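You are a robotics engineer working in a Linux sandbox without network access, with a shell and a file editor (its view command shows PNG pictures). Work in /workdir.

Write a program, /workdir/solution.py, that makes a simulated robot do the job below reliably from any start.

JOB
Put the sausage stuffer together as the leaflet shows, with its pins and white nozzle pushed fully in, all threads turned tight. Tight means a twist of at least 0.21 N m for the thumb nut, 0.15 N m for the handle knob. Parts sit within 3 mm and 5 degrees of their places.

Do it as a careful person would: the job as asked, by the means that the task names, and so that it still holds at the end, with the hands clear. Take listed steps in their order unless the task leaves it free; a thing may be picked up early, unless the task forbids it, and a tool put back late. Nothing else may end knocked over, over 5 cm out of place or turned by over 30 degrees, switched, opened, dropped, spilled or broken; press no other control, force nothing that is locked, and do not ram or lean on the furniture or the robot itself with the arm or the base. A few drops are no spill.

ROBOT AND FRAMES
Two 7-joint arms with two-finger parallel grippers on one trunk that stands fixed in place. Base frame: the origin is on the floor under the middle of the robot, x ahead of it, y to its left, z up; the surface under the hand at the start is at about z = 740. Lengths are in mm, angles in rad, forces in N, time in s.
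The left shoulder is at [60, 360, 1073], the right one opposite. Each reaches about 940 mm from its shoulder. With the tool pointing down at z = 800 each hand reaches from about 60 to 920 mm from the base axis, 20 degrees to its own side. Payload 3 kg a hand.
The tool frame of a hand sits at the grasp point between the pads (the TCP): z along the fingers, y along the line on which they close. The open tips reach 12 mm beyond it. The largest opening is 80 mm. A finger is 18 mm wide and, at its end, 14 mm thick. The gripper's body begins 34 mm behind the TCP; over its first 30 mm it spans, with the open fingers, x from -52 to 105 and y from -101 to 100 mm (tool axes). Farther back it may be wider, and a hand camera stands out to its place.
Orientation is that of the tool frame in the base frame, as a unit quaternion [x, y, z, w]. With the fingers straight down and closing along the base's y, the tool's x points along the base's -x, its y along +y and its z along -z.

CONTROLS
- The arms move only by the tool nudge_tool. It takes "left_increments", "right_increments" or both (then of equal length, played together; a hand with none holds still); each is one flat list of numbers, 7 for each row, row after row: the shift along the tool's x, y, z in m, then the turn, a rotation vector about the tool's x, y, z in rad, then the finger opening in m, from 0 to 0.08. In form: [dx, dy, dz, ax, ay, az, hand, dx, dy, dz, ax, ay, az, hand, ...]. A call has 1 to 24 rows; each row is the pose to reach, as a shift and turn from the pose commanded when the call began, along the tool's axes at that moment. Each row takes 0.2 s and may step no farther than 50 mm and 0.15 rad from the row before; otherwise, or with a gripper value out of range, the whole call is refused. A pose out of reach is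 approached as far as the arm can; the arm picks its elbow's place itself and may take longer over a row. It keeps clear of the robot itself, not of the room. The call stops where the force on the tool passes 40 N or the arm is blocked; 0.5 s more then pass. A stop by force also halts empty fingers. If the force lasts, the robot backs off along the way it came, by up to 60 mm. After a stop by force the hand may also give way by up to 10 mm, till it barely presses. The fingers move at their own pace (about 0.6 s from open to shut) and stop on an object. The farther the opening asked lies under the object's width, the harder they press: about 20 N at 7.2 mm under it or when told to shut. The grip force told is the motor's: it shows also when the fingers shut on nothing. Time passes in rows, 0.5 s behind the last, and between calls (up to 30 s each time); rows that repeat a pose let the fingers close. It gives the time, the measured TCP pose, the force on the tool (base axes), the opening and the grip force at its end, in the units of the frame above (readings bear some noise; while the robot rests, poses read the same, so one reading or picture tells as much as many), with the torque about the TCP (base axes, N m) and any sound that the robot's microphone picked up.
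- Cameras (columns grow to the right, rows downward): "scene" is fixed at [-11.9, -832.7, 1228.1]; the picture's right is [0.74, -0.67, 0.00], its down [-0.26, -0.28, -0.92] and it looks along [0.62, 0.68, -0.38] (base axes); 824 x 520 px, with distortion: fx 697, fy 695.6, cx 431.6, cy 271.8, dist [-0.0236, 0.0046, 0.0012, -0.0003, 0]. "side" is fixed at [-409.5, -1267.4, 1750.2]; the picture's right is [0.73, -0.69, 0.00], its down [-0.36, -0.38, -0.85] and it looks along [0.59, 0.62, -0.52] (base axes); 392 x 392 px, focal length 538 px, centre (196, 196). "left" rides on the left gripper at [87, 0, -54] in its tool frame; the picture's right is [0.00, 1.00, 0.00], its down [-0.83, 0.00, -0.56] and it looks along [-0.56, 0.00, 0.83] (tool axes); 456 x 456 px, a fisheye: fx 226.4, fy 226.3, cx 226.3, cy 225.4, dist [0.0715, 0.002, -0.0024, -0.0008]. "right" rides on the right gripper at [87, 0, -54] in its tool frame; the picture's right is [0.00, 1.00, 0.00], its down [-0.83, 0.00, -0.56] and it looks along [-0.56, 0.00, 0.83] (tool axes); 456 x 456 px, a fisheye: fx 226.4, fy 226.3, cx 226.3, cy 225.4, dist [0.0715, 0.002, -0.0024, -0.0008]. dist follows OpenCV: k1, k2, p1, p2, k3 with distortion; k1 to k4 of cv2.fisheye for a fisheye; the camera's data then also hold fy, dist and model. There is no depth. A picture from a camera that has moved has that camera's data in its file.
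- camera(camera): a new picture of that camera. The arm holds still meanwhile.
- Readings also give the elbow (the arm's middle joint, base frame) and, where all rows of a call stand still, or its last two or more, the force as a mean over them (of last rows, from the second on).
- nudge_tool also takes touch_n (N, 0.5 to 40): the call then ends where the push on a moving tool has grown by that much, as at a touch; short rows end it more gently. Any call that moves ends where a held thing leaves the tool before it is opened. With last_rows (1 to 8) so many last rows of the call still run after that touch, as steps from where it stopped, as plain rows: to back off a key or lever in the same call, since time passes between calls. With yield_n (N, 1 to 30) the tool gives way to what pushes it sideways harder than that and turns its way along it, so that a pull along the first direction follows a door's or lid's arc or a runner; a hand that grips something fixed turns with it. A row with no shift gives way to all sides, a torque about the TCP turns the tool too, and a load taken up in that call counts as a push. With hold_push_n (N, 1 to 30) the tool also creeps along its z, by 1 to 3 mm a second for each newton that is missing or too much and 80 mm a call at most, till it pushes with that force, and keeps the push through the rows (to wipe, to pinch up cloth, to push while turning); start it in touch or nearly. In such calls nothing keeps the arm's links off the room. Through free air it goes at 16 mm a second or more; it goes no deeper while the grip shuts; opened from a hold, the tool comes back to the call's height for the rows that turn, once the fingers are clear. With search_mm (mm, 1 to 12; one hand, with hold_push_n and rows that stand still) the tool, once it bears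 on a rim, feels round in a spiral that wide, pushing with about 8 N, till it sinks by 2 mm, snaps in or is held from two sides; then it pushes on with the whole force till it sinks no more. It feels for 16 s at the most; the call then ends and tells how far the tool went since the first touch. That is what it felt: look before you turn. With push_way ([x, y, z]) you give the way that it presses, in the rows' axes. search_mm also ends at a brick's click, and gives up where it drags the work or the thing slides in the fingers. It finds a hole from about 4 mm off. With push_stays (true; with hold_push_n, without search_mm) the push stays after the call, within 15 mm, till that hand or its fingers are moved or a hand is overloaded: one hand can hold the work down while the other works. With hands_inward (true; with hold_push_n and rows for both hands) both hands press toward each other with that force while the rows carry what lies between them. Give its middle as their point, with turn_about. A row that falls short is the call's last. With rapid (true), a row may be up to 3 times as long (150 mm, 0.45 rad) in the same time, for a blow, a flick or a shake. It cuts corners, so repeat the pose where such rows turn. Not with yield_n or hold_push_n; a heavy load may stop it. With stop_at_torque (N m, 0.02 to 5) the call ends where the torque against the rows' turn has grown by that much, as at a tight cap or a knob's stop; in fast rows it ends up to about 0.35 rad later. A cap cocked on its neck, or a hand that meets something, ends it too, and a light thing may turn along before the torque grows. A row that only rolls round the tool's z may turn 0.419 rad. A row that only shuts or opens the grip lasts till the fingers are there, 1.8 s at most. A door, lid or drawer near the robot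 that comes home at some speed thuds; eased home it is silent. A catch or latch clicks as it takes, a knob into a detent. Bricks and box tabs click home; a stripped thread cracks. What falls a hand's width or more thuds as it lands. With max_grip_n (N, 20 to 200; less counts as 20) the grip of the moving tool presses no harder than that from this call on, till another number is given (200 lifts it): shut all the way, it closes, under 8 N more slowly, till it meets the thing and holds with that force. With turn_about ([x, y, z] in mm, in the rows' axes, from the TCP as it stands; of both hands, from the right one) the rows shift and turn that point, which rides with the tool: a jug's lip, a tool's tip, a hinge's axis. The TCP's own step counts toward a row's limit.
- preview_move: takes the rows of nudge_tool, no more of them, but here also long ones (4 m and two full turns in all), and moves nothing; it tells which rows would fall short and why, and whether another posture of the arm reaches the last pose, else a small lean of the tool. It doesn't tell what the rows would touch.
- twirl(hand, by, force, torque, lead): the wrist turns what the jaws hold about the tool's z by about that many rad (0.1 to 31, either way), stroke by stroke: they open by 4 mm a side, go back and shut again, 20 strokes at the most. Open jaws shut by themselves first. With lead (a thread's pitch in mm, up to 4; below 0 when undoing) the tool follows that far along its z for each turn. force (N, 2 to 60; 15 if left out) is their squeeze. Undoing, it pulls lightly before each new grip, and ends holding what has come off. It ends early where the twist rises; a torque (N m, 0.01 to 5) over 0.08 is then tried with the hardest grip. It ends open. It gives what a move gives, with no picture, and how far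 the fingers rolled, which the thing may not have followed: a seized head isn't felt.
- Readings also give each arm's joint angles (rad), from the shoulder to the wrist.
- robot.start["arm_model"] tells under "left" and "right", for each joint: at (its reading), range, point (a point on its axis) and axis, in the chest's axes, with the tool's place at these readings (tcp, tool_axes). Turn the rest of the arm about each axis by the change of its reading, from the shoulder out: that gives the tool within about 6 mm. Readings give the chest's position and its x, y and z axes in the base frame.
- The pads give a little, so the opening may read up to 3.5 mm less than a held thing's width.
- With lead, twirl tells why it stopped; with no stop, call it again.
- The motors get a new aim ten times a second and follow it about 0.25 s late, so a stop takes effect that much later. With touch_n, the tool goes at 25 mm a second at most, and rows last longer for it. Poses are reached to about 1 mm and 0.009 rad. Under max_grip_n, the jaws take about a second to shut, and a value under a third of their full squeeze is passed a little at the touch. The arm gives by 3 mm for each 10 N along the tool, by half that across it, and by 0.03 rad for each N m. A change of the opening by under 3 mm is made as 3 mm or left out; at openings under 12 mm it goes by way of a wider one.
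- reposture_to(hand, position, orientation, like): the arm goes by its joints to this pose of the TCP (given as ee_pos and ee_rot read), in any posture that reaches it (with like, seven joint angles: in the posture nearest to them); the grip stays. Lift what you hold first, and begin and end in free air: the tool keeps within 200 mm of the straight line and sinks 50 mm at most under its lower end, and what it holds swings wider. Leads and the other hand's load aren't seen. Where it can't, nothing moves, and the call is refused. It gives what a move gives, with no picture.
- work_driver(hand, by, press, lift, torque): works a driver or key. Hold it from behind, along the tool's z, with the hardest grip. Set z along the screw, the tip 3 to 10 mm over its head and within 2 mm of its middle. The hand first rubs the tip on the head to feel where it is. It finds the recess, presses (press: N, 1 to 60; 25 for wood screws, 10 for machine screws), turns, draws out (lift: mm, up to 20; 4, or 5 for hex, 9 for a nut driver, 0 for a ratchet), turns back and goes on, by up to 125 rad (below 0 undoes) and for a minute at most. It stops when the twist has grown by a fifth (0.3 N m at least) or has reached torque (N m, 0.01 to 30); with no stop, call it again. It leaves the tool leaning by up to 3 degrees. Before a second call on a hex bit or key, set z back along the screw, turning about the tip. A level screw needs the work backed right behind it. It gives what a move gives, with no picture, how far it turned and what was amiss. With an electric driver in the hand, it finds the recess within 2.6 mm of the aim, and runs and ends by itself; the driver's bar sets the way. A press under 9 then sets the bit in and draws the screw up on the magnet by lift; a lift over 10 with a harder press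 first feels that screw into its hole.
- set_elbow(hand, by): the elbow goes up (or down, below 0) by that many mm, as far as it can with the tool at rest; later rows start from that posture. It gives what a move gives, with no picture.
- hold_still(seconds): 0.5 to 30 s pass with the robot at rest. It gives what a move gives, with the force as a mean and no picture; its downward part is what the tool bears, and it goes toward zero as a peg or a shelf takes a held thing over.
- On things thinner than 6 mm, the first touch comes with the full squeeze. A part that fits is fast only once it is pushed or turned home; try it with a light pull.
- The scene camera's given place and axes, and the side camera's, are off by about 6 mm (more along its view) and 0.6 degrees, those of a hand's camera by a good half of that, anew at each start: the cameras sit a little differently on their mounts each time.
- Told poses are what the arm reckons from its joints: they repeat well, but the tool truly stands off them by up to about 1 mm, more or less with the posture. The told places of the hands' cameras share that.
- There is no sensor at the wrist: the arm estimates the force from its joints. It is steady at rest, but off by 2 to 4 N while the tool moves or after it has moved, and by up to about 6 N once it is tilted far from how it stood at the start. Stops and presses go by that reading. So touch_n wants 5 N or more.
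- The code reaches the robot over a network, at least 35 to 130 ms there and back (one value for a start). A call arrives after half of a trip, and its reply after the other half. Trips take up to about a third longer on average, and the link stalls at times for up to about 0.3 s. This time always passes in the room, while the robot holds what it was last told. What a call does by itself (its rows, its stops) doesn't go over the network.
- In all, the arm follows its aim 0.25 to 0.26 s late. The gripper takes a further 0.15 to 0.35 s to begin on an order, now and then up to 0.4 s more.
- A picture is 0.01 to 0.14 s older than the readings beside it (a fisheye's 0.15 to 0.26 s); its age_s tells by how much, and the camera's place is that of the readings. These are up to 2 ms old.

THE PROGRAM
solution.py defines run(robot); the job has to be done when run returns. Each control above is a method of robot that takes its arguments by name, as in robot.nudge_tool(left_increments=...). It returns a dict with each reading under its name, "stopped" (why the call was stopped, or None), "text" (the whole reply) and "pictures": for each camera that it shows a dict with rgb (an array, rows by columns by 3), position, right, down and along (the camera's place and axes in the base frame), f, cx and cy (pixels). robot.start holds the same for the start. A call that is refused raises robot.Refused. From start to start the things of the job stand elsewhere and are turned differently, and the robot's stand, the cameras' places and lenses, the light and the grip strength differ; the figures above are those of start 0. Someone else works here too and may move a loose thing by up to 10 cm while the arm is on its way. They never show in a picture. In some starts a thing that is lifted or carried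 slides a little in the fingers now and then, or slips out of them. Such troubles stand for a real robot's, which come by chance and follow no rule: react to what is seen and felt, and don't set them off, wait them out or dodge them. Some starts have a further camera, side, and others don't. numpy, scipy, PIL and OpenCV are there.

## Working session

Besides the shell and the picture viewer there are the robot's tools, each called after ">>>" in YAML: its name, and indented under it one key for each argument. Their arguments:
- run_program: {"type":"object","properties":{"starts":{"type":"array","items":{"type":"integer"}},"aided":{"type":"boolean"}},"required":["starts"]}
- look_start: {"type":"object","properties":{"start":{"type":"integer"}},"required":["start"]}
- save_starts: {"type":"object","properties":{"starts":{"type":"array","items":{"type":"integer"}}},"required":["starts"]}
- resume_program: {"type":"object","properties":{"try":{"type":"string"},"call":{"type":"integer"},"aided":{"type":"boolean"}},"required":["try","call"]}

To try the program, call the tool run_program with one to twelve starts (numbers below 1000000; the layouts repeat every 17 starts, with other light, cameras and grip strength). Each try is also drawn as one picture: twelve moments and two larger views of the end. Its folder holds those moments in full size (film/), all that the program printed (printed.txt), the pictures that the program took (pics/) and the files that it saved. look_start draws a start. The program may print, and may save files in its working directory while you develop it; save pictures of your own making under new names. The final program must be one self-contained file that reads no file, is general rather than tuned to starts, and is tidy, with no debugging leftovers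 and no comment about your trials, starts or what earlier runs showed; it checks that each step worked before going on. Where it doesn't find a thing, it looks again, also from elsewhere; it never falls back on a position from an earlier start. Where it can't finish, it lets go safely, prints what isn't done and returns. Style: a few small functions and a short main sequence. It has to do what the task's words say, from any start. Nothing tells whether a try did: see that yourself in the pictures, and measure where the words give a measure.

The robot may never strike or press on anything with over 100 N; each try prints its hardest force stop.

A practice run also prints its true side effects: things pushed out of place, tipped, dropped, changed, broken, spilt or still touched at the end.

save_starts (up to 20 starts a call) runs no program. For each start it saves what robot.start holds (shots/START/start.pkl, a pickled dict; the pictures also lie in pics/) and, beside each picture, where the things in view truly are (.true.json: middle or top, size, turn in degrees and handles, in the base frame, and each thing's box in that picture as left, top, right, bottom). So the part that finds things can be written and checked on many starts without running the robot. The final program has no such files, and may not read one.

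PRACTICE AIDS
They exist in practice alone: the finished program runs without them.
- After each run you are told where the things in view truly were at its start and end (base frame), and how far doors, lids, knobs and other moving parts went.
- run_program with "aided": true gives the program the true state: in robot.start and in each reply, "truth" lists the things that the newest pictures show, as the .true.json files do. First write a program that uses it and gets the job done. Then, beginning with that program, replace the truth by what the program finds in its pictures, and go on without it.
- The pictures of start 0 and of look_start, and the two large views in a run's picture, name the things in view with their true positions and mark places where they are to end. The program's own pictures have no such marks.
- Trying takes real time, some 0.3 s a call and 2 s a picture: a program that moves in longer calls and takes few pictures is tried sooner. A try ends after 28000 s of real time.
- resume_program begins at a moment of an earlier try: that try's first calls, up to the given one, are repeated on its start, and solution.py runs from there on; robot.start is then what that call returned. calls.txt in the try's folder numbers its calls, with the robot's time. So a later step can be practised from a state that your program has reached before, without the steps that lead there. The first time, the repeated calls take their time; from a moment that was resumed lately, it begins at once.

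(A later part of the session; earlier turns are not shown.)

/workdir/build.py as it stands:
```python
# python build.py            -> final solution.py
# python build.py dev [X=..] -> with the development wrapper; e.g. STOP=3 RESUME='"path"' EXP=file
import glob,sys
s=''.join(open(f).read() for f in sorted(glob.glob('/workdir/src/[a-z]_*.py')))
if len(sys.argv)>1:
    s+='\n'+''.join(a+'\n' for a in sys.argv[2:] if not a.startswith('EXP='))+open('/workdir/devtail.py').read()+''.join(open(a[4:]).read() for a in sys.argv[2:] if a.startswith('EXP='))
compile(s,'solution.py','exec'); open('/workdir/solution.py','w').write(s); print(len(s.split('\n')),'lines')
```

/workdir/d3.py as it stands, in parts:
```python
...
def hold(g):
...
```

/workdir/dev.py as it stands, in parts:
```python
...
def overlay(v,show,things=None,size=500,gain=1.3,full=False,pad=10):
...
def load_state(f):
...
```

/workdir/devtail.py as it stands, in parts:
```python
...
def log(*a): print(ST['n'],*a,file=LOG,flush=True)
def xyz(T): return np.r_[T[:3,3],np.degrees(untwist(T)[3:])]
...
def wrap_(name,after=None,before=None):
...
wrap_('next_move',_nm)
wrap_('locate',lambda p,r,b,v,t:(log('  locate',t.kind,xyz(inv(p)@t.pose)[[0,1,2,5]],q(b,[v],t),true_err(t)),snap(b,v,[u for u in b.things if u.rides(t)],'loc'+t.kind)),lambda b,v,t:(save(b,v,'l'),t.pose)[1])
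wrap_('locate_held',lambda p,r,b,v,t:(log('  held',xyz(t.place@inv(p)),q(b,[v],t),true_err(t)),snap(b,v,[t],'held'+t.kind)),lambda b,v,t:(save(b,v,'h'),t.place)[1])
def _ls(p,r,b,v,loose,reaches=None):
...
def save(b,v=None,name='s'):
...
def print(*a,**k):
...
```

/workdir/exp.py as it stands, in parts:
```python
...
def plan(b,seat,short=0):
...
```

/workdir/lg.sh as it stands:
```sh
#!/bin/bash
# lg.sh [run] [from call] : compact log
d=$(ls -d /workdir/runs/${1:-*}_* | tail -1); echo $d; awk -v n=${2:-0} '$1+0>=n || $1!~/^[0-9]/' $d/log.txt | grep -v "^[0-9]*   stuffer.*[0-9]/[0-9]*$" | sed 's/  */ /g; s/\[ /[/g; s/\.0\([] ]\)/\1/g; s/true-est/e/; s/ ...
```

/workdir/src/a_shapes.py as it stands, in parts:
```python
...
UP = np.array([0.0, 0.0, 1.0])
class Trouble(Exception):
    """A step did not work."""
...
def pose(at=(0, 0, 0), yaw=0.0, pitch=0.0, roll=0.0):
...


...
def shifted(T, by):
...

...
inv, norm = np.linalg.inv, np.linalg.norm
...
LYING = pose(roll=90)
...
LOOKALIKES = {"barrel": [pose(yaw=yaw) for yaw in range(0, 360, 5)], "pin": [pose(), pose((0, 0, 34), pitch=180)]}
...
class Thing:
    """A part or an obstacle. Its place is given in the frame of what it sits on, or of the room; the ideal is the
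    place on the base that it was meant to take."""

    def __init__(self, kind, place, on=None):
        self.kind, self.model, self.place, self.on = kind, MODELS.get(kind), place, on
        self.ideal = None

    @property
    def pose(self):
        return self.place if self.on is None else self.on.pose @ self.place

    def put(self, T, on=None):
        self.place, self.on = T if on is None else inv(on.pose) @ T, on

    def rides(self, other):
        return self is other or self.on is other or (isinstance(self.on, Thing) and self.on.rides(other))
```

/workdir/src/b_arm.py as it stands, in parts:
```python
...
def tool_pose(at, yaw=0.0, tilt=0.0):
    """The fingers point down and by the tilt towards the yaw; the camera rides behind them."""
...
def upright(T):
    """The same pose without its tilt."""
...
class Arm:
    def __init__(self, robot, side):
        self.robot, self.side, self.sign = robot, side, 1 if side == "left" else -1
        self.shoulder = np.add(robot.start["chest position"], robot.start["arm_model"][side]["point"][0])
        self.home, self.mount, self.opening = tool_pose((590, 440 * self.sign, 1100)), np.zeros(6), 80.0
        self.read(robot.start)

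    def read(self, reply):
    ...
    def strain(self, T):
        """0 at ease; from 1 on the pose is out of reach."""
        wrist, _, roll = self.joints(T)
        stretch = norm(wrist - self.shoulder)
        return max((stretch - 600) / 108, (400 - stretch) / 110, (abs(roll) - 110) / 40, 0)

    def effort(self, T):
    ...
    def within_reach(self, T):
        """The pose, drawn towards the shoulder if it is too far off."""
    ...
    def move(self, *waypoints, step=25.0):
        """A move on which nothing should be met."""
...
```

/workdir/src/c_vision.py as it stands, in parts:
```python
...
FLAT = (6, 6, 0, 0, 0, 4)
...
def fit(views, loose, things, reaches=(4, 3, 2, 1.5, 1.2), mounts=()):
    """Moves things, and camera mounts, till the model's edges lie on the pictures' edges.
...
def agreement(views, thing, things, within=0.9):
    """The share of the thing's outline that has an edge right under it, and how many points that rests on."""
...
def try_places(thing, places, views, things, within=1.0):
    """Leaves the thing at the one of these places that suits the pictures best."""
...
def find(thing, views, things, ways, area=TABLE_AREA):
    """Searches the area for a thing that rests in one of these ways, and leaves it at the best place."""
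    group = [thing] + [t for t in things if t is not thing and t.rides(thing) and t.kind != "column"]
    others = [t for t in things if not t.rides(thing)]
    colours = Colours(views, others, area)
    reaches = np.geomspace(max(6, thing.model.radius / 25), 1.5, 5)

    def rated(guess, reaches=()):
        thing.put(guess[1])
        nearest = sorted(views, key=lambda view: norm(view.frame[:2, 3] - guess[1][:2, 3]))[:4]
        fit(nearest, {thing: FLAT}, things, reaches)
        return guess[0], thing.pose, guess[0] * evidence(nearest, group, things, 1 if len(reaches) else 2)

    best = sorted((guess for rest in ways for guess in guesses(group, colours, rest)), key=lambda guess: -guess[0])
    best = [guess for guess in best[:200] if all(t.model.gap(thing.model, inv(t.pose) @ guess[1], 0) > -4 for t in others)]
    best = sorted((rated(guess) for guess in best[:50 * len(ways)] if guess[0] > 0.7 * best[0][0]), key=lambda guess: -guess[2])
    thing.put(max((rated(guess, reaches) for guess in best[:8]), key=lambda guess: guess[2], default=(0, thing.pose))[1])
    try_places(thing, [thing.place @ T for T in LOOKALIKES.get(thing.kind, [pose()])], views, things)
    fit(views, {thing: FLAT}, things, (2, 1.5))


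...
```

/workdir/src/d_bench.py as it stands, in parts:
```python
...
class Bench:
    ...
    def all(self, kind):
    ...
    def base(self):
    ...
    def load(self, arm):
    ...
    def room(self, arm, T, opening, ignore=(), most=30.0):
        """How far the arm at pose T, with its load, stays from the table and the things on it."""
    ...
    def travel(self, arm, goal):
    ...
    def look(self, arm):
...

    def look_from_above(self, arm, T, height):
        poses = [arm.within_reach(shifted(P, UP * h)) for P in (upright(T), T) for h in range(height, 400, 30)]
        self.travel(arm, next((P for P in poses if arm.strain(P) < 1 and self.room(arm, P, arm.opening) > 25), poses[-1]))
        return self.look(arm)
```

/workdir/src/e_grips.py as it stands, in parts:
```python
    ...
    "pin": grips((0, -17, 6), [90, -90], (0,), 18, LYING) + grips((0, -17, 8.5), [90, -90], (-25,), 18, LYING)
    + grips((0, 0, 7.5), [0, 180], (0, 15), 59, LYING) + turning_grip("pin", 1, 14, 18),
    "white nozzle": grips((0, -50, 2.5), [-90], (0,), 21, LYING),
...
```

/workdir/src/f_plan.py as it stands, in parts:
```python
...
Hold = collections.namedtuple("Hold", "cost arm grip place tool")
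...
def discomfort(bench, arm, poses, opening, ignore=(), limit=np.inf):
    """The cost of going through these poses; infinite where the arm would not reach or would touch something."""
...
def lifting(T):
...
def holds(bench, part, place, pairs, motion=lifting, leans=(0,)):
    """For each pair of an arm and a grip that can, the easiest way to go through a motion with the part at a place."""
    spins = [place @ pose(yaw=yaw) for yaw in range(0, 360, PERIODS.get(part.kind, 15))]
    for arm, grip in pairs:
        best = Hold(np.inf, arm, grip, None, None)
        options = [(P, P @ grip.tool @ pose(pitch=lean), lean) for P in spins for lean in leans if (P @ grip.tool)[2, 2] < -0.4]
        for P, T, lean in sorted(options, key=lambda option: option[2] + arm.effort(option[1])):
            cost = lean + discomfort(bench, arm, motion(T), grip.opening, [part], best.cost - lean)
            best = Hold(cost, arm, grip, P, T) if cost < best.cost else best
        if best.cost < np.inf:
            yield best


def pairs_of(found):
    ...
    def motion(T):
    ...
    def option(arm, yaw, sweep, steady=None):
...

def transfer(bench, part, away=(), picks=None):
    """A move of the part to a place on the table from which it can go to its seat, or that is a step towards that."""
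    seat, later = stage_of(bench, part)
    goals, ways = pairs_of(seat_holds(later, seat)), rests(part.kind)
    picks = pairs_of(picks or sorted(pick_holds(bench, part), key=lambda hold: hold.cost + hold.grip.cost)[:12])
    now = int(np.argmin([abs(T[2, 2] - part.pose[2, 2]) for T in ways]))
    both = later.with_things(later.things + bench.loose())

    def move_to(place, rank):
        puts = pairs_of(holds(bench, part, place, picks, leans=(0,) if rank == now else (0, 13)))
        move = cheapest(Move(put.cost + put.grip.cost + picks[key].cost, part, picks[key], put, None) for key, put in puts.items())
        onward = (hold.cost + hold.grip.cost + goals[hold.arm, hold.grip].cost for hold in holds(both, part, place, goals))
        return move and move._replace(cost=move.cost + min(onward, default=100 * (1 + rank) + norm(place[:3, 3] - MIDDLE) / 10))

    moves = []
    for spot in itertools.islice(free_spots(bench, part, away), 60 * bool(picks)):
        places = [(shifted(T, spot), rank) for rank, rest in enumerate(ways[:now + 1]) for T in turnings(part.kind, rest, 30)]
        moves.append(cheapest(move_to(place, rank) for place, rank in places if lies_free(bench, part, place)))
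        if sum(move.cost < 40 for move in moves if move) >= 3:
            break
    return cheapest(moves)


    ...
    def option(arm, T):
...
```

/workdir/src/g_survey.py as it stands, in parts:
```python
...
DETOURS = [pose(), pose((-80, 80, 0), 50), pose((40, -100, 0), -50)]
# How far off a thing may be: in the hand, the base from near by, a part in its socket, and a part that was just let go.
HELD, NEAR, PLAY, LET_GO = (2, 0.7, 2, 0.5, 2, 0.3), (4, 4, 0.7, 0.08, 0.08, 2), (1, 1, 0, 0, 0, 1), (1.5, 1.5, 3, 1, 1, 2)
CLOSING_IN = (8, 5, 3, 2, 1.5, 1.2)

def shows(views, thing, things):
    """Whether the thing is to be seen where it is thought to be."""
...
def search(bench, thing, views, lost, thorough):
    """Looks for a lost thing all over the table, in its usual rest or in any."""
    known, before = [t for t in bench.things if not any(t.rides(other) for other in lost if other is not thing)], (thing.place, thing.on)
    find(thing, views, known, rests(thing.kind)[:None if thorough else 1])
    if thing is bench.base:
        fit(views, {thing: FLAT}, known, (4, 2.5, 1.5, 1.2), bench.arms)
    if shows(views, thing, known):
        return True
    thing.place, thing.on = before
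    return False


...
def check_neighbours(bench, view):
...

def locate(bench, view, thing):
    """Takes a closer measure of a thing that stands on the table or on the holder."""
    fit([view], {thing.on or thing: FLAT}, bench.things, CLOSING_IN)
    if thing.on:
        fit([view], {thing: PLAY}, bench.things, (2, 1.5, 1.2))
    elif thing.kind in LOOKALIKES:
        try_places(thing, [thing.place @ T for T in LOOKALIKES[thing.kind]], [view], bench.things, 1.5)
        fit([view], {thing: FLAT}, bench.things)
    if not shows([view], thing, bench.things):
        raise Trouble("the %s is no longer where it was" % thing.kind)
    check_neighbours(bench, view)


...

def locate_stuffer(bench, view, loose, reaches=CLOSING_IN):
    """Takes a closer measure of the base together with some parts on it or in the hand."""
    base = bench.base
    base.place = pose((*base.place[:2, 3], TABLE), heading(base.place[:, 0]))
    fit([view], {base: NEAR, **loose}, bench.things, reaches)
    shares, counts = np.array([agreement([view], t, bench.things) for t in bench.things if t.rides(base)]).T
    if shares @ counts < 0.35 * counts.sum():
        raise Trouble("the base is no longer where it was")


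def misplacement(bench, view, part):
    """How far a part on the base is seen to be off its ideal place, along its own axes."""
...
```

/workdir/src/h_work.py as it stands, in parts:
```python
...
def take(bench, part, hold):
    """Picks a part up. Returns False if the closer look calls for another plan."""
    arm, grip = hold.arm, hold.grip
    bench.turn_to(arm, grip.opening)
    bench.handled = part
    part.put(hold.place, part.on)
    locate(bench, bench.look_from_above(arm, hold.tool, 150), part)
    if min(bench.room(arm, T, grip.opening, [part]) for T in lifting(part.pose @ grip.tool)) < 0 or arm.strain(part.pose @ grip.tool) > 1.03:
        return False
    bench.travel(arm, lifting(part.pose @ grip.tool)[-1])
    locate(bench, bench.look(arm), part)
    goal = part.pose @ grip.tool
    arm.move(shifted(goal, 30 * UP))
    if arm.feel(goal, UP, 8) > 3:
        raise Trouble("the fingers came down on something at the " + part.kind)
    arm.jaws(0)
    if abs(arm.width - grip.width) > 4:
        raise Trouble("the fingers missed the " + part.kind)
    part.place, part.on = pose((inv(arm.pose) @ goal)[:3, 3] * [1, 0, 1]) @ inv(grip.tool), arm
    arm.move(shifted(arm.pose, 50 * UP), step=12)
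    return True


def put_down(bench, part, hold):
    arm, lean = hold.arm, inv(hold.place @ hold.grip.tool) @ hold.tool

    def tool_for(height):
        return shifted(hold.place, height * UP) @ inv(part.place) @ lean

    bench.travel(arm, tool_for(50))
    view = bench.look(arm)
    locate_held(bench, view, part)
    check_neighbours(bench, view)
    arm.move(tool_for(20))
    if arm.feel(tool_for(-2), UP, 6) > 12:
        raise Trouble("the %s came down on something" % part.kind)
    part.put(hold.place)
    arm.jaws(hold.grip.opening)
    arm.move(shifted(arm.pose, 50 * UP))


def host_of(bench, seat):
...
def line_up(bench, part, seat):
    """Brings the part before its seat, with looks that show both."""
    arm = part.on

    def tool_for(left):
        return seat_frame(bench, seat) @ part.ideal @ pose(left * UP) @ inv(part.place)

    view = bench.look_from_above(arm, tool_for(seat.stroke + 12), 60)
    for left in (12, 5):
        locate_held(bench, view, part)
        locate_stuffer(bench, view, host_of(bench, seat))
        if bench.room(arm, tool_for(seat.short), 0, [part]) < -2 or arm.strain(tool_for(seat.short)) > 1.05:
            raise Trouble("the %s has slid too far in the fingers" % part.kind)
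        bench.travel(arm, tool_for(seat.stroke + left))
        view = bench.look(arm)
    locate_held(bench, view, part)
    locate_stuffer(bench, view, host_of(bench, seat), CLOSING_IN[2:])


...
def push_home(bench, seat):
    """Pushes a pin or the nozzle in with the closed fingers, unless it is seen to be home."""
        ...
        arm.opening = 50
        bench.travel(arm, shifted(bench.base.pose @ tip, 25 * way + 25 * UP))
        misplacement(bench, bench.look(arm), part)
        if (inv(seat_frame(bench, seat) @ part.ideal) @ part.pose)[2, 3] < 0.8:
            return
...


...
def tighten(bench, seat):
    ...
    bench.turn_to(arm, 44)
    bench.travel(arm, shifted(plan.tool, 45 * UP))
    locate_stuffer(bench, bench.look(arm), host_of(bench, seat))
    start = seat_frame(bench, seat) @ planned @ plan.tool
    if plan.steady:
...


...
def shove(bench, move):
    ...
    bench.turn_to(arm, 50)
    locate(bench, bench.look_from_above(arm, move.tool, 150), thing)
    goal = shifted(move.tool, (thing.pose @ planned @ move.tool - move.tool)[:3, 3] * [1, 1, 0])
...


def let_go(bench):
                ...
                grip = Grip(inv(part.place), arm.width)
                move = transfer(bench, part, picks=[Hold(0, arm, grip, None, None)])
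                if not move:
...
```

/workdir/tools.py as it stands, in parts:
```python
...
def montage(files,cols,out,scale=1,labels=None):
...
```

```bash
cd /workdir; ./lg.sh 040 57
```

```text
/workdir/runs/040_start16
57 stuffer [-0.2 -0.1 0.1 -0] 0.67/1724 yellow nozzle [1.2 0.1 1.5 -0.1 -0.9 -0] 0.66/491 col 0.78
57 TRUE yellow nozzle [66.1 50.2 74] y-30 t0 z16.0;
57 STEP 1 column
57 PLAN column SEAT left from [618 189] grip 0 cost 0 t 92/91
61 locate column [1 -2.3 0 0.2] 0.65/223 col 0.12 e [0 2 0] t0
64 locate column [-0.1 0.4 0 -0] 0.67/320 col 0.20 e [-0 1 0] t0
66 feel left 0.1 free F [1.1 2.3 -0.7]
68 take True width 13.8
71 held [0.5 0.8 -0.6 0.4 -0.3 -0.3] 0.82/565 col 0.18 e [0 2 -1] t0
74 held [-0.2 -0 0.3 -0.1 -0 -0.2] 0.85/565 col 0.13 e [-0 2 -0] t0
77 held [-0.2 0.1 -0.1 0 0 -0] 0.84/564 col 0.13 e [-0 2 -0] t0
81 feel left 2.9 free F [2.1 2.4 1.1]
85 stuffer [-0.3 0.1 -0.1 -0] 0.72/1332 column [0.1 0.3 -0.9 -0 0.2 0.2] 0.82/326 col 0.07
85 TRUE column [-88.1 -0.5 104] y0 t0 z16.0;
85 STEP 2 column
85 PLAN column SEAT left from [620 243] grip 4 cost 3 t 130/133
88 locate column [-1.6 -0.7 0 0.3] 0.66/177 col 0.09 e [0 -0 0] t0
91 locate column [-0.4 0.7 0 -0.2] 0.70/277 col 0.19 e [-1 -0 0] t0
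93 feel left -0.1 free F [-1 1 0.8]
95 take True width 20.0
98 held [-1.3 0.1 -0.3 0.1 -0.1 -0] 0.86/456 col 0.55 e [-1 0 -0] t15
101 held [0.3 0.1 -0.4 -0.1 -0.1 0.1] 0.83/427 col 0.30 e [-1 0 -1] t0
104 held [-0 -0.2 -0.1 0.1 -0.1 -0] 0.83/455 col 0.28 e [-1 0 -0] t0
108 feel left 43.3 touch F [-1.1 -0.6 -1.1]
110 held [-0.1 -0.4 -0.1 -0.4 0.5 -0] 0.87/426 col 0.28 e [-1 -0 -1] t1
115 feel left 3.2 free F [-0.8 0.2 4.2]
119 stuffer [-0.2 -0 -0 0] 0.74/1859 column [0 0.7 -0.2 -0.2 -0.1 0.1] 0.76/255 col 0.08
119 TRUE column [87.9 0.5 104] y0 t0 z16.0; column [-88.1 -0.5 104] y0 t0 z16.0;
119 STEP 3 pin
119 PLAN pin to [473 -275] right from [532 -206] grip 8 cost 6 t 172/185
123 locate pin [-0 0 -2 -0] 0.59/131 col 0.80 e [-1 2 0] t0
126 locate pin [0.3 0 0.1 0] 0.46/160 col 0.63 e [-0 2 0] t0
128 feel left -0.1 free F [0.3 -0.7 3]
130 take True width 59.2
133 held [-3.9 -1 0.9 0.1 2.5 0] 0.57/275 col 0.73 e [-2 -1 1] t1
135 feel left 1.6 touch F [-0.1 -1.7 -0.4]
137 PLAN pin SEAT left from [473 -275] grip 0 cost 3 t 202/207
142 locate pin [1.3 -0 -0.3 0] 0.70/115 col 0.67 e [-1 1 -0] t0
145 locate pin [-0.9 -0 34.7 0] 0.47/231 col 0.57 e [17 -28 -0] t0
147 !! nudge_tool left hand out of reach, approached as far as the arm can: row 3 (row 3: the arm is stretched; short by 3 mm and 0.052 rad) | left joints allow a turn ab
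148 !! nudge_tool left hand out of reach, approached as far as the arm can: row 1 (row 1: the arm is stretched; short by 6 mm and 0.087 rad) | left joints allow a turn ab
148 feel left 32.8 free F [-0.8 2.3 -1.2]
148 take None width 41.0
148 >>> Setback: the fingers came down on something at the pin
149 !! nudge_tool left hand out of reach, approached as far as the arm can: row 1 (row 1: the arm is stretched; short by 10 mm and 0 rad) | left joints allow a turn about
150 !! nudge_tool left hand out of reach, approached as far as the arm can: row 6 (row 6: the arm would meet the other arm; short by 6 mm and 0 rad) | left joints allow a
177 SURVEY done t 262/249 [4.2 1.7 0.7 -0.2 -0.2 0.5] [7.6 1.1 6.1 -0.2 0.4 0.3]
177 STEP 3 pin
177 PLAN pin SEAT right from [453 -246] grip 1 cost 4 t 262/250
182 locate pin [2.5 -0 36.2 0] 0.60/131 col 0.76 e [-2 0 -0] t0
186 locate pin [1.1 -0 0.3 -0] 0.73/121 col 0.59 e [-1 1 -0] t0
188 feel left -0.4 free F [1.7 -0.7 2.3]
190 take True width 17.5
193 held [0 0.5 -1.3 -0.1 4.3 0] 0.62/135 col 0.73 e [1 0 1] t28
196 held [-2.9 0.1 3.7 0.2 9.2 -0] 0.59/129 col 0.65 e [-4 0 6] t4
199 held [-0.6 -0.7 0.5 0.1 0.8 -0] 0.53/135 col 0.46 e [-6 0 6] t14
203 feel left 23.5 touch F [-0.2 -0.2 0.8]
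205 held [0.3 -0.3 -0.2 -0.2 -0.2 0] 0.48/136 col 0.41 e [-5 0 6] t14
210 feel left 24 touch F [-2 -2.3 -0.5]
215 feel left 23.5 touch F [-2 -2 0.7]
220 feel left 23.7 touch F [-1.6 -1.7 0.2]
225 feel left 23.5 touch F [-0.4 -1.9 0.3]
227 held [0.7 0.3 -0.1 -0.1 -0.6 -0] 0.53/137 col 0.43 e [-5 0 7] t16
232 feel left 23.9 touch F [-2.4 -2.8 -0.9]
237 feel left 23.7 touch F [-0.3 -1.9 0.5]
242 feel left 23.6 touch F [-1.5 -2.3 0.4]
247 feel left 22.9 touch F [-1.6 -2.8 1.4]
249 held [-0.3 -0 -0 0.1 0.3 -0] 0.55/135 col 0.44 e [-5 0 7] t17
254 feel left 23.2 touch F [-0.9 -0.8 0.3]
259 feel left 15.2 touch F [-1.4 -1.8 0.3]
264 feel left 15.3 touch F [-1.4 -1.4 2]
269 feel left 14.6 touch F [-1.4 -1.1 0.9]
271 held [-0.1 0 0.5 -0.2 -1.1 0] 0.60/136 col 0.37 e [-7 1 10] t25
276 feel left 14.4 touch F [-1.5 -1.1 0.8]
281 feel left 13.9 touch F [-2.1 -1.2 0.5]
286 feel left 13.7 touch F [0.1 -0.6 0]
291 feel left 13.3 touch F [0.2 -1 0.3]
293 held [-0.9 0.2 1.1 0.5 -0.4 -0] 0.64/128 col 0.36 e [-9 -0 12] t28
298 feel left 11.2 touch F [-0.9 -1.3 2]
300 >>> Setback: the pin does not go in
301 >>> Setback: no place to put the pin down
301 EXIT
301 END t 408/404
```

```bash
cd /workdir; export OMP_NUM_THREADS=1; cat > t9.py <<'EOF'
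exec(open('dev.py').read())
ims=[]
for f in('l126','l145','l186','h133','h193','h196'):
    b=load_state(f'runs/040_start16/{f}.pkl'); v=b.view; t=min(b.all('pin'),key=lambda t:norm((t.pose-v.tool)[:3,3]))
    if f=='h196': t.place=load_state('runs/040_start16/h193.pkl').things[b.things.index(t)].place
    if f[0]=='l': fit([v],{t:FLAT},b.things)
    ims.append(overlay(v,[t],b.things,size=420,pad=25)); print(f,agreement([v],t,b.things))
montage(ims,3,'v/m.png')
EOF
python t9.py
```

```text
l126 (np.float64(0.46286807820435033), 160)
l145 (np.float64(0.7272687657855855), 128)
l186 (np.float64(0.7324124540680157), 121)
h133 (np.float64(0.11693866175083577), 252)
h193 (np.float64(0.34082933296341644), 118)
h196 (np.float64(0.39482991463728423), 118)
```

View /workdir/v/m.png

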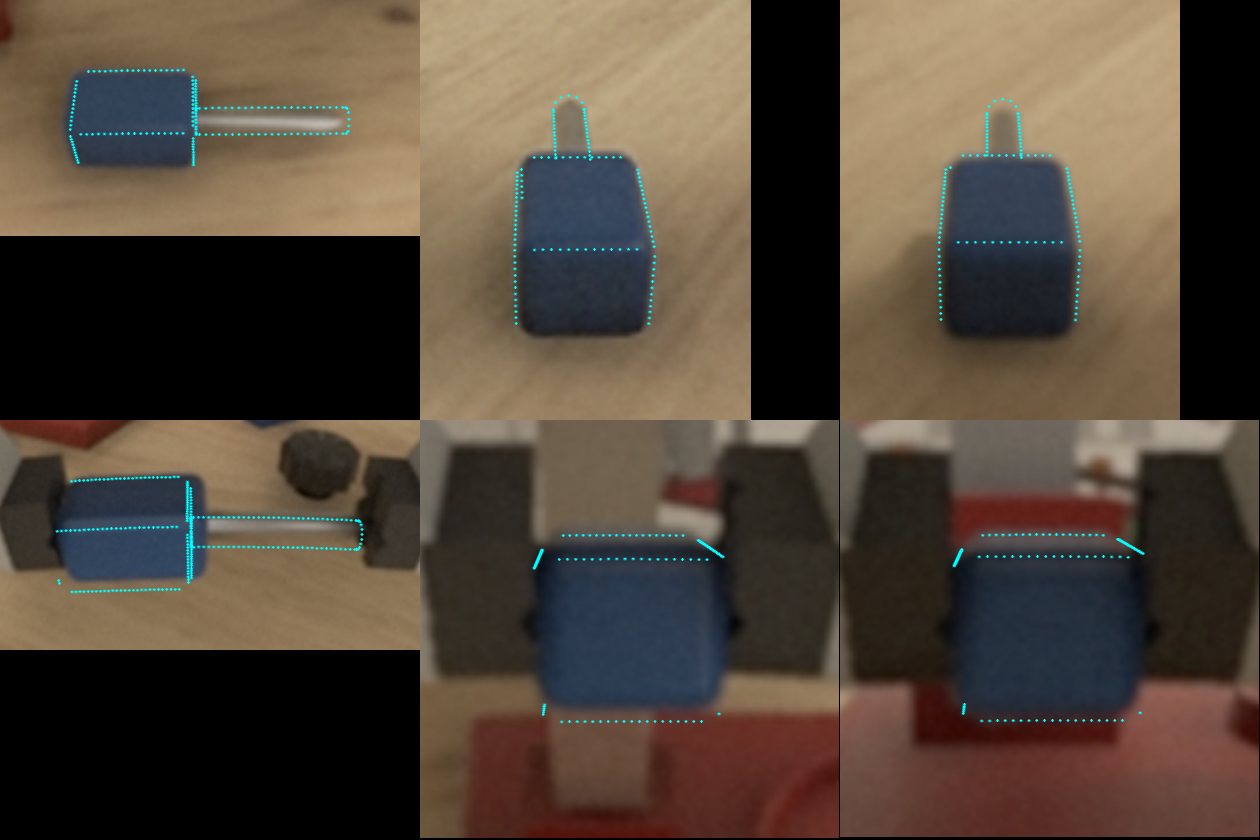

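```bash
cd /workdir; python -c "
from tools import *
fs=[]
for k in range(17):
    f=sorted(glob.glob(f'shots/{k}/pics/*scene.png'))[0]; fs.append(f)
montage([fs[k] for k in (1,2,4,5,9,14)],2,'v/m.png',scale=0.75)"
```

```text
(no output)
```

View /workdir/v/m.png

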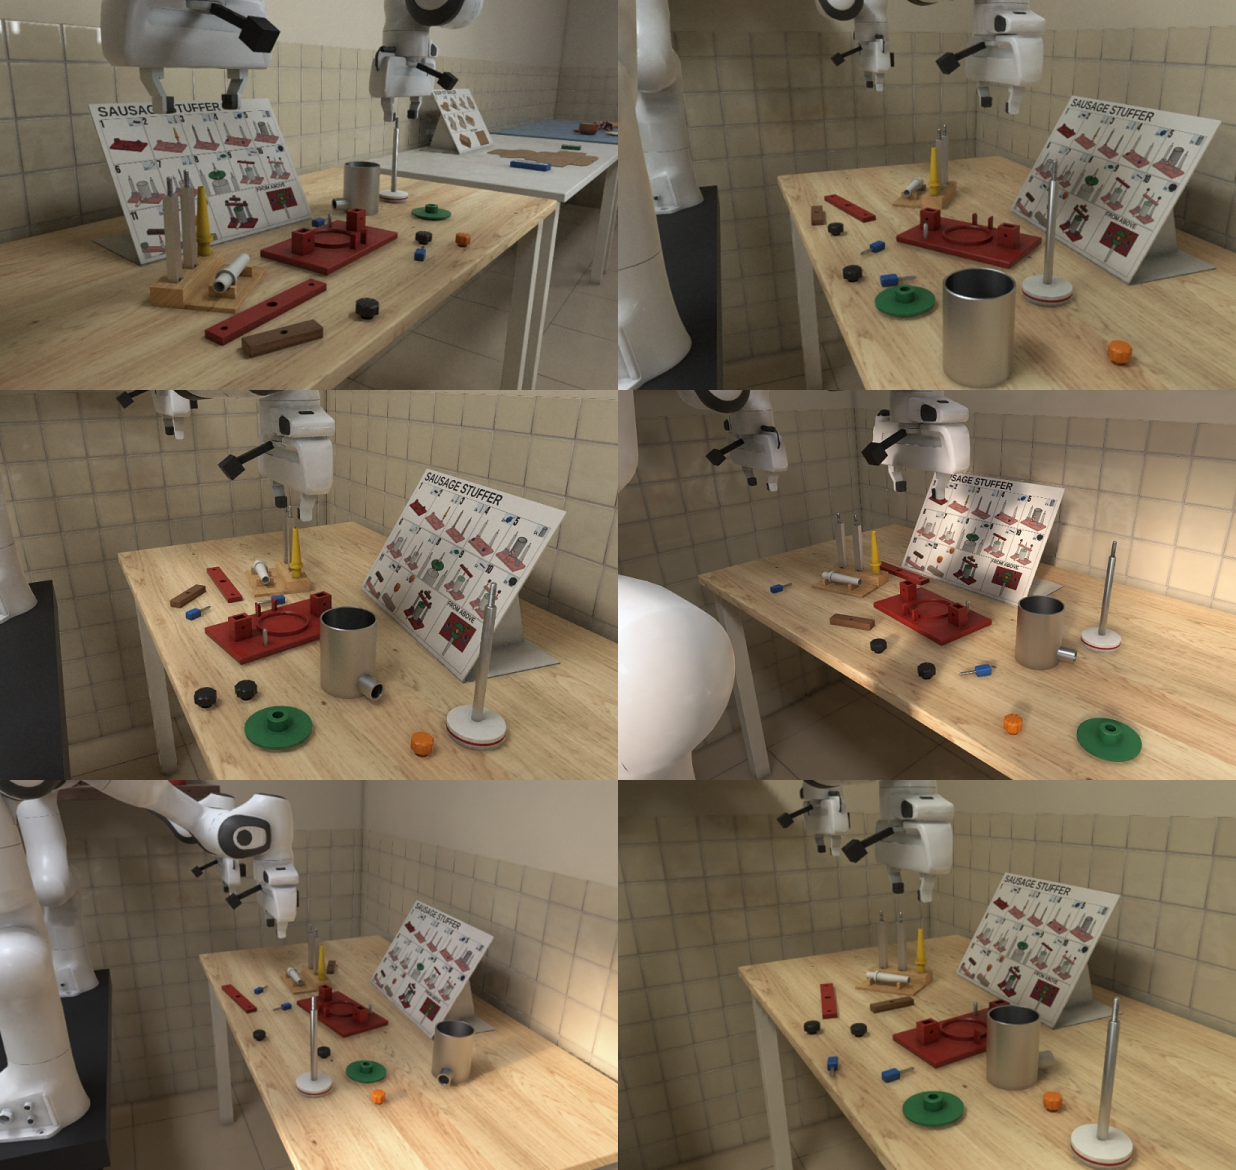

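```bash
cd /workdir; python - <<'EOF'
import json,glob,numpy as np
for k,pts in((2,[(136,393),(200,385)]),(4,[(110,470),(170,455)]),(9,[(200,378),(260,368)]),(14,[(60,470),(160,440)])):
    c=json.load(open(sorted(f for f in glob.glob(f'shots/{k}/pics/*scene.json'))[0]))
    for u,v in pts:
        d=np.array(c['along'])+(u-c['cx'])/c['f']*np.array(c['right'])+(v-c['cy'])/c['f']*np.array(c['down']); p=np.array(c['position'])
        print(k,(p-d*p[2]/d[2]).round())
EOF
```

```text
2 [  67. 1368.    0.]
2 [ 278. 1350.    0.]
4 [138. 856.   0.]
4 [287. 852.   0.]
9 [ 251. 1115.    0.]
9 [ 475. 1113.    0.]
14 [ 210. 1022.    0.]
14 [ 486. 1041.    0.]
```

```bash
cd /workdir; export OMP_NUM_THREADS=1; python - <<'EOF'
p='src/b_arm.py'; s=open(p).read()
s=s.replace("tool_pose((590, 440 * self.sign, 1100))","tool_pose((560, 570 * self.sign, 1100))")
s=s.replace("(abs(roll) - 110) / 40, 0)","(abs(roll) - 110) / 40, (-self.sign * T[1, 3] - 200) / 100, 0)")
open(p,'w').write(s)
p='src/a_shapes.py'; s=open(p).read()
s=s.replace('''Its place is given in the frame of what it sits on, or of the room; the ideal is the
    place on the base that it was meant to take."""''','''Its place is given in the frame of what it sits on, or of the room. The ideal is the
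    place on the base that it is meant to take; gripped is its place in the fingers when it was taken, or last slid."""''').replace("        self.ideal = None\n","        self.ideal = self.gripped = None\n")
open(p,'w').write(s)
p='src/g_survey.py'; s=open(p).read()
old=s[s.index('def locate(bench'):s.index('def locate_stuffer')]
new='''def turn_right(views, thing, things):
    """Tells the front from the back of a thing whose ends are much alike."""
    if thing.on is None and thing.kind in LOOKALIKES:
        try_places(thing, [thing.place @ T for T in LOOKALIKES[thing.kind]], views, things, 1.5)
        fit(views, {thing: FLAT}, things)


def locate(bench, view, thing, from_above):
    """Takes a closer measure of a thing that stands on the table or on the holder."""
    fit([view], {thing.on or thing: FLAT}, bench.things, CLOSING_IN)
    if thing.on:
        fit([view], {thing: PLAY}, bench.things, (2, 1.5, 1.2))
    if from_above:
        turn_right([view], thing, bench.things)
    if not shows([view], thing, bench.things):
        raise Trouble("the %s is no longer where it was" % thing.kind)
    check_neighbours(bench, view)


def locate_held(bench, view, part):
    """Finds out how the part sits in the fingers, where it may have slid or swung."""
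    def fitted(place):
        part.place = place
        fit([view], {part: HELD.get(part.kind, HELD[None])}, bench.things, CLOSING_IN[1:])
        return agreement([view], part, bench.things)[0]

    share = fitted(part.gripped)
    drops = [pose(-view.tool[2, :3] * [depth, 0, depth]) for depth in range(-3, 30)]
    swings = [pose((x, 0, z), pitch=turn) for x, z, turn in itertools.product(range(-9, 10, 3), range(-3, 19, 3), range(-24, 25, 4))]
    for slides, within, margin in ((drops, 1.5, 0.06), (swings * (share < 0.5), 3, 0.15)):
        before = part.place
        try_places(part, [before] + [T @ before for T in slides], [view], bench.things, within)
        if part.place is not before and fitted(part.place) > share + margin:
            share, part.gripped = agreement([view], part, bench.things)[0], part.place
        else:
            part.place = before
    if part.on.width < 5 and not shows([view], part, bench.things):
        raise Trouble("the %s is not in the hand" % part.kind)


'''
s=s.replace(old,new)
old=s[s.index('# How far off'):s.index('CLOSING_IN =')]
new='''# How far off things may be: the base from near by, a part in its socket, a part that was just let go, and parts in the hand.
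NEAR, PLAY, LET_GO = (4, 4, 0.7, 0.08, 0.08, 2), (1, 1, 0, 0, 0, 1), (1.5, 1.5, 3, 1, 1, 2)
HELD = {None: (2, 0.7, 2, 0.5, 2, 0.3), "barrel": (3, 0.7, 2, 1, 2, 5), **dict.fromkeys(("pin", "nut", "knob"), (1, 0.5, 1, 0.1, 0.2, 0.1))}
'''
s=s.replace(old,new)
s=s.replace('''    if thing is bench.base:
        fit(views''','''    turn_right(views, thing, known)
    if thing is bench.base:
        fit(views''')
open(p,'w').write(s)
p='src/c_vision.py'; s=open(p).read()
s=s.replace('''    try_places(thing, [thing.place @ T for T in LOOKALIKES.get(thing.kind, [pose()])], views, things)
''','')
open(p,'w').write(s)
p='src/h_work.py'; s=open(p).read()
old=s[s.index('    locate(bench, bench.look_from_above(arm, hold.tool, 150), part)'):s.index('    arm.move(shifted(goal, 30 * UP))')]
new='''    goal = hold.tool
    for from_above in (True, False):
        locate(bench, bench.look_from_above(arm, goal, 150) if from_above else bench.look_from(arm, lifting(goal)[-1]), part, from_above)
        goal = part.pose @ grip.tool
        if min(bench.room(arm, T, grip.opening, [part]) for T in lifting(goal)) < 0 or arm.strain(goal) > 1.03:
            return False
'''
s=s.replace(old,new)
s=s.replace('''    part.place, part.on = pose((inv(arm.pose) @ goal)[:3, 3] * [1, 0, 1]) @ inv(grip.tool), arm
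''','''    part.gripped = pose((inv(arm.pose) @ goal)[:3, 3] * [1, 0, 1]) @ inv(grip.tool)
    part.place, part.on = part.gripped, arm
''')
s=s.replace('''    bench.travel(arm, tool_for(50))
    view = bench.look(arm)
''','''    view = bench.look_from(arm, tool_for(50))
''')
s=s.replace('''        bench.travel(arm, tool_for(seat.stroke + left))
        view = bench.look(arm)
''','''        view = bench.look_from(arm, tool_for(seat.stroke + left))
''')
s=s.replace('''        bench.travel(arm, shifted(bench.base.pose @ tip, 25 * way + 25 * UP))
        misplacement(bench, bench.look(arm), part)
''','''        misplacement(bench, bench.look_from(arm, shifted(bench.base.pose @ tip, 25 * way + 25 * UP)), part)
''')
s=s.replace('''    bench.travel(arm, shifted(plan.tool, 45 * UP))
    locate_stuffer(bench, bench.look(arm), host_of(bench, seat))
''','''    locate_stuffer(bench, bench.look_from(arm, shifted(plan.tool, 45 * UP)), host_of(bench, seat))
''')
s=s.replace("locate(bench, bench.look_from_above(arm, move.tool, 150), thing)","locate(bench, bench.look_from_above(arm, move.tool, 150), thing, True)")
open(p,'w').write(s)
p='src/d_bench.py'; s=open(p).read()
old=s[s.index('    def look_from_above'):]
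new='''    def look_from(self, arm, T):
        self.travel(arm, T)
        return self.look(arm)

    def look_from_above(self, arm, T, height):
        poses = [arm.within_reach(shifted(P, UP * h)) for P in (upright(T), T) for h in range(height, 400, 30)]
        return self.look_from(arm, next((P for P in poses if arm.strain(P) < 1 and self.room(arm, P, arm.opening) > 25), poses[-1]))
'''
s=s.replace(old,new)
open(p,'w').write(s)
p='src/f_plan.py'; s=open(p).read()
s=s.replace('''    picks = pairs_of(picks or sorted(''','''    picks = pairs_of([held] if held else sorted(''').replace("def transfer(bench, part, away=(), picks=None):","def transfer(bench, part, away=(), held=None):")
s=s.replace("leans=(0,) if rank == now else (0, 13)))","leans=(0, 13, -13, 26, -26) if held else (0,) if rank == now else (0, 13)))")
s=s.replace("key=lambda option: option[2] + arm.effort(option[1])):\n            cost = lean + discomfort(bench, arm, motion(T), grip.opening, [part], best.cost - lean)","key=lambda option: abs(option[2]) + arm.effort(option[1])):\n            cost = abs(lean) + discomfort(bench, arm, motion(T), grip.opening, [part], best.cost - abs(lean))")
open(p,'w').write(s)
p='src/h_work.py'; s=open(p).read()
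s=s.replace("transfer(bench, part, picks=[Hold(0, arm, grip, None, None)])","transfer(bench, part, held=Hold(0, arm, grip, None, None))")
open(p,'w').write(s)
p='src/e_grips.py'; s=open(p).read()
s=s.replace("(0, 15), 59, LYING)","(0, 15), 59, LYING, 8)")
open(p,'w').write(s)
p='devtail.py'; s=open(p).read()
s=s.replace("wrap_('locate',lambda p,r,b,v,t:","wrap_('locate',lambda p,r,b,v,t,hi:").replace("lambda b,v,t:(save(b,v,'l')","lambda b,v,t,hi:(save(b,v,'l')")
s=s.replace("log('  held',xyz(t.place@inv(p)),","log('  held'+(' SLID %s'%xyz(t.gripped@inv(p)) if t.gripped is not p else ''),xyz(t.place@inv(t.gripped)),").replace("(save(b,v,'h'),t.place)[1]","(setattr(t,'place',t.gripped),save(b,v,'h'),t.gripped)[2]")
open(p,'w').write(s)
EOF
python build.py dev MAXSB=2 RESUME='"/workdir/runs/040_start16/s119.pkl"'
```

```text
1602 lines
```

>>> resume_program:
  try: "040_start16"
  call: 119
  aided: true

```text
start 16: the program ran to its end; ended at 201 s after 15 calls; force stops 0; side effects: stuff pin is still touched; picture: runs/041_start16/film.png
truly, at the start (base frame, mm): stuffer base middle [641.0, -36.0, 768.0], turned -91.0 degrees; column middle [620.0, 245.0, 834.0], turned -95.0 degrees; lock pin middle [531.0, -205.0, 748.0], turned 172.0 degrees; column middle [616.0, 190.0, 834.0], turned -95.0 degrees; lock pin middle [659.0, -223.0, 748.0], turned -116.0 degrees; stuffer barrel middle [746.0, -371.0, 797.0], turned -173.0 degrees; wide nozzle middle [547.0, 203.0, 770.0], turned -76.0 degrees; plunger middle [464.0, -474.0, 850.0], turned -43.0 degrees; barrel cover middle [476.0, -19.0, 754.0], turned 178.0 degrees; cross bar middle [718.0, 263.0, 746.0], turned 94.0 degrees; plunger handle middle [445.0, 218.0, 748.0], turned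 180.0 degrees; narrow nozzle middle [611.0, 138.0, 827.0], turned -95.0 degrees; thumb nut middle [592.0, -260.0, 751.0], turned -159.0 degrees; thumb nut middle [449.0, 145.0, 751.0], turned 111.0 degrees; handle knob middle [455.0, -146.0, 752.0], turned 165.0 degrees; parts holder middle [579.0, 198.0, 767.0], turned -95.0 degrees
truly, at the end (base frame, mm): stuffer base middle [641.0, -36.0, 768.0], turned -91.0 degrees; column middle [644.0, -124.0, 844.0], turned -91.0 degrees; lock pin middle [471.0, -273.0, 798.0], turned 61.0 degrees; column middle [646.0, 52.0, 844.0], turned -91.0 degrees; lock pin middle [659.0, -223.0, 748.0], turned -116.0 degrees; stuffer barrel middle [746.0, -371.0, 797.0], turned -173.0 degrees; wide nozzle middle [547.0, 203.0, 770.0], turned -76.0 degrees; plunger middle [464.0, -474.0, 850.0], turned -43.0 degrees; barrel cover middle [476.0, -19.0, 754.0], turned 178.0 degrees; cross bar middle [718.0, 263.0, 746.0], turned 94.0 degrees; plunger handle middle [445.0, 218.0, 748.0], turned 180.0 degrees; narrow nozzle middle [694.0, -103.0, 813.0], turned -121.0 degrees; thumb nut middle [592.0, -260.0, 751.0], turned -159.0 degrees; thumb nut middle [449.0, 145.0, 751.0], turned 111.0 degrees; handle knob middle [455.0, -146.0, 752.0], turned 165.0 degrees
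CRASH      ~^^^^^^^^
  File "solution.py", line 1198, in locate_held
    for slides, within, margin in ((drops, 1.5, 0.06), (swings * (share < 0.5), 3, 0.15)):
                                                        ~~~~~~~^~~~~~~~~~~~~~~
TypeError: can't multiply sequence by non-int of type 'numpy.bool'
```

```bash
cd /workdir; ./lg.sh 041
```

```text
/workdir/runs/041_start16
119 STEP 3 pin
119 PLAN pin to [472 -275] right from [532 -206] grip 3 cost 8 t 0/131
124 locate pin [-2.1 0 -1.7 -0] 0.61/129 col 0.70 e [-3 2 0] t0
127 locate pin [0.3 0 1.8 0] 0.48/227 col 0.66 e [-3 0 0] t0
129 feel left -1 free F [-0.7 -1.3 1.7]
131 take True width 17.5
134 held [0.7 0.2 -0.1 0 -0 -0] 0.56/218 col 0.31 e [-1 1 -0] t0
134 Traceback (most recent call last):
 File "solution.py", line 1598, in run
 try: globals().get('experiment',_run)(R)
 ~~~~~~~~~~~~~~~~~~~~~~~~~~~~~~~~^^^
 File "solution.py", line 1476, in run
 fill(bench, undone[0])
 ~~~~^^^^^^^^^^^^^^^^^^
 File "solution.py", line 1580, in fill
 _fill(b,seat)
 ~~~~~^^^^^^^^
 File "solution.py", line 1462, in fill
 install(bench, move.part, move.put, seat) if move.seat else put_down(bench, move.part, move.put)
 ~~~~~~~~^^^^^^^^^^^^^^^^^^^^^^^^^^^^
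 File "solution.py", line 1265, in put_down
 locate_held(bench, view, part)
 ~~~~~~~~~~~^^^^^^^^^^^^^^^^^^^
 File "solution.py", line 1525, in g
 try: r=f(*a,**k); return r
 ~^^^^^^^^
 File "solution.py", line 1198, in locate_held
 for slides, within, margin in ((drops, 1.5, 0.06), (swings * (share < 0.5), 3, 0.15)):
 ~~~~~~~^~~~~~~~~~~~~~~
TypeError: can't multiply sequence by non-int of type 'numpy.bool'

134 END t 200/154
```

```bash
cd /workdir; export OMP_NUM_THREADS=1; sed -i 's/(swings \* (share < 0.5), 3, 0.15)/(swings if share < 0.5 else [], 3, 0.15)/' src/g_survey.py; python build.py dev MAXSB=2 RESUME='"/workdir/runs/040_start16/s119.pkl"'
```

```text
1602 lines
```

>>> resume_program:
  try: "040_start16"
  call: 119
  aided: true

```text
start 16: the program ran to its end; ended at 625 s after 294 calls; force stops 0; side effects: none; picture: runs/042_start16/film.png
truly, at the start (base frame, mm): stuffer base middle [641.0, -36.0, 768.0], turned -91.0 degrees; column middle [620.0, 245.0, 834.0], turned -95.0 degrees; lock pin middle [531.0, -205.0, 748.0], turned 172.0 degrees; column middle [616.0, 190.0, 834.0], turned -95.0 degrees; lock pin middle [659.0, -223.0, 748.0], turned -116.0 degrees; stuffer barrel middle [746.0, -371.0, 797.0], turned -173.0 degrees; wide nozzle middle [547.0, 203.0, 770.0], turned -76.0 degrees; plunger middle [464.0, -474.0, 850.0], turned -43.0 degrees; barrel cover middle [476.0, -19.0, 754.0], turned 178.0 degrees; cross bar middle [718.0, 263.0, 746.0], turned 94.0 degrees; plunger handle middle [445.0, 218.0, 748.0], turned 180.0 degrees; narrow nozzle middle [611.0, 138.0, 827.0], turned -95.0 degrees; thumb nut middle [592.0, -260.0, 751.0], turned -159.0 degrees; thumb nut middle [449.0, 145.0, 751.0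], turned 111.0 degrees; handle knob middle [455.0, -146.0, 752.0], turned 165.0 degrees; parts holder middle [579.0, 198.0, 767.0], turned -95.0 degrees
truly, at the end (base frame, mm): 
Setback: the right arm stopped: stopped in row 6 (right hand): the held thing left the tool; the commanded pose is now the measured one
Setback: cannot find the barrel
Setback: cannot find the barrel
```

```bash
cd /workdir; ./lg.sh 042 135
```

```text
/workdir/runs/042_start16
136 feel left 1.8 touch F [-0.9 -1.4 1.4]
138 PLAN pin SEAT right from [472 -275] grip 0 cost 3 t 207/29
142 locate pin [-0 0 -0.2 0] 0.64/115 col 0.69 e [-0 -0 0] t0
145 locate pin [1.4 0 -0.4 -0] 0.88/124 col 0.69 e [-1 -2 0] t0
147 feel left -0.5 free F [-0.6 -1.3 0.4]
149 take True width 17.5
153 held [-0.1 0.2 -0.6 -0 -0 -0] 0.45/116 col 0.55 e [-1 0 -0] t24
156 held [-0.4 0.2 0 -0 0 -0] 0.46/115 col 0.70 e [-1 0 0] t0
159 held [-0.7 0.5 0.2 -0 0 -0] 0.51/109 col 0.69 e [-2 1 -1] t0
163 feel left 0.3 free F [0.3 -1.8 0.5]
167 stuffer [0 0 -0 -0] 0.71/1069 pin [-0.2 -1.1 2.7 0.1 -0.2 -0.6] 0.70/105 col 0.55
167 TRUE pin [-87.8 -15.5 40] y0 t2 z30.0;
173 stuffer [-1.5 -1.5 0.4 0.1] 0.74/1430 pin [-0.5 -1.1 3.4 -0.1 0.2 -1.3] 0.68/130 col 0.55
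173 TRUE pin [-87.8 -15.5 40] y0 t2 z30.0;
176 feel left 2.8 touch F [-1.4 1.8 0.5]
180 stuffer [-0.1 -0 -0 0] 0.74/1417 pin [0 -1.1 0.3 0.7 -0.4 0.2] 0.51/111 col 0.57
180 TRUE pin [-87.9 -11.5 40] y0 t2 z31.0;
180 STEP 4 pin
180 PLAN pin to [498 -225] right from [660 -225] grip 4 cost 7 t 278/94
185 locate pin [-0.6 0 1.7 -0] 0.69/92 col 0.76 e [1 1 0] t0
188 locate pin [-0.6 0 -1.9 0] 0.69/144 col 0.82 e [-1 1 0] t0
190 feel left -0.6 free F [-1 0.2 1.3]
192 take True width 17.5
195 held [-0.1 0.3 -0 0 0 -0] 0.45/177 col 0.38 e [-1 1 0] t0
197 feel left 1.7 touch F [-1.1 0.3 1]
199 PLAN pin SEAT left from [498 -225] grip 0 cost 3 t 313/122
205 locate pin [0.5 -0 0.7 0] 0.70/115 col 0.62 e [-1 1 -0] t0
208 locate pin [-0.2 -0 -1.7 -0] 0.74/128 col 0.59 e [-2 2 -0] t0
210 feel left -0.3 free F [1.5 0.5 -0.1]
212 take True width 17.5
215 held [-0.7 -0.4 -0.3 0 -0 0] 0.58/172 col 0.78 e [-2 0 0] t24
218 held [-0.2 0.2 -0.6 -0 -0 0] 0.68/119 col 0.58 e [-3 0 -0] t0
221 held [-0.1 -0 -0.6 -0 -0 0] 0.67/113 col 0.58 e [-2 -0 -1] t0
225 feel left 0.2 free F [-1.8 -1.5 0.6]
229 stuffer [0.2 0.2 -0.1 0] 0.71/1505 pin [-1 -1.4 4.3 0.2 0.2 -0.9] 0.73/129 col 0.31
229 TRUE pin [-87.9 -11.5 40] y0 t2 z31.0; pin [87.2 -16.5 39] y0 t2 z30.0;
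234 stuffer [1 1.2 -1 -0.2] 0.67/1407 pin [-0.5 -1.6 5.2 -0.2 -0.1 -0.7] 0.69/106 col 0.60
234 TRUE pin [-87.9 -11.5 40] y0 t2 z31.0; pin [87.2 -16.5 39] y0 t2 z30.0;
237 feel left 3 touch F [-1.1 -0.4 -0.3]
241 stuffer [0.1 -0.1 -0.1 0] 0.65/1376 pin [0.3 -0.9 0.3 0.2 -0.1 -1] 0.55/108 col 0.55
241 TRUE pin [-87.9 -11.5 40] y0 t2 z31.0; pin [88.1 -10.5 40] y0 t9 z29.0;
241 STEP 5 barrel
241 PLAN barrel SEAT right from [747 -387] grip 0 cost 0 t 376/170
244 locate barrel [-0.6 -0.1 0 4.3] 0.70/338 col 0.51 e [1 1 -0] t0
247 locate barrel [-0.9 0.2 0 1.6] 0.58/524 col 0.46 e [0 1 -0] t0
249 feel left 0 free F [0 -1.7 1.1]
251 take True width 3.8
252 !! nudge_tool right joints allow a turn about the tool's z of: [2.443, -3.491] | heard: thud | stopped in row 6 (right hand): the held thing left the tool; the comman
252 >>> Setback: the right arm stopped: stopped in row 6 (right hand): the held thing left the tool; the commanded pose is now the measured one
282 search barrel False [0 0 0 0 0 0] 0.00/0 col 0.15
282 search nut True [414.3 -91.1 740 0 0 -0] 0.46/168 col 0.51
308 search barrel False [0 0 0 0 0 0] 0.00/0 col 0.12
334 search barrel False [0 0 0 0 0 0] 0.00/0 col 0.15
334 SURVEY done t 504/270 [3.9 1.7 0.9 -0.2 -0.2 0.5] [7.7 1 6.1 -0.2 0.4 0.2]
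334 >>> Setback: cannot find the barrel
360 search barrel False [0 0 0 0 0 0] 0.00/0 col 0.14
386 search barrel False [0 0 0 0 0 0] 0.00/0 col 0.12
387 unwind left
413 search barrel False [0 0 0 0 0 0] 0.00/0 col 0.15
413 SURVEY done t 625/361 [3.9 1.7 0.9 -0.2 -0.2 0.5] [7.7 1 6.1 -0.2 0.4 0.2]
413 >>> Setback: cannot find the barrel
413 EXIT
413 END t 625/361
```

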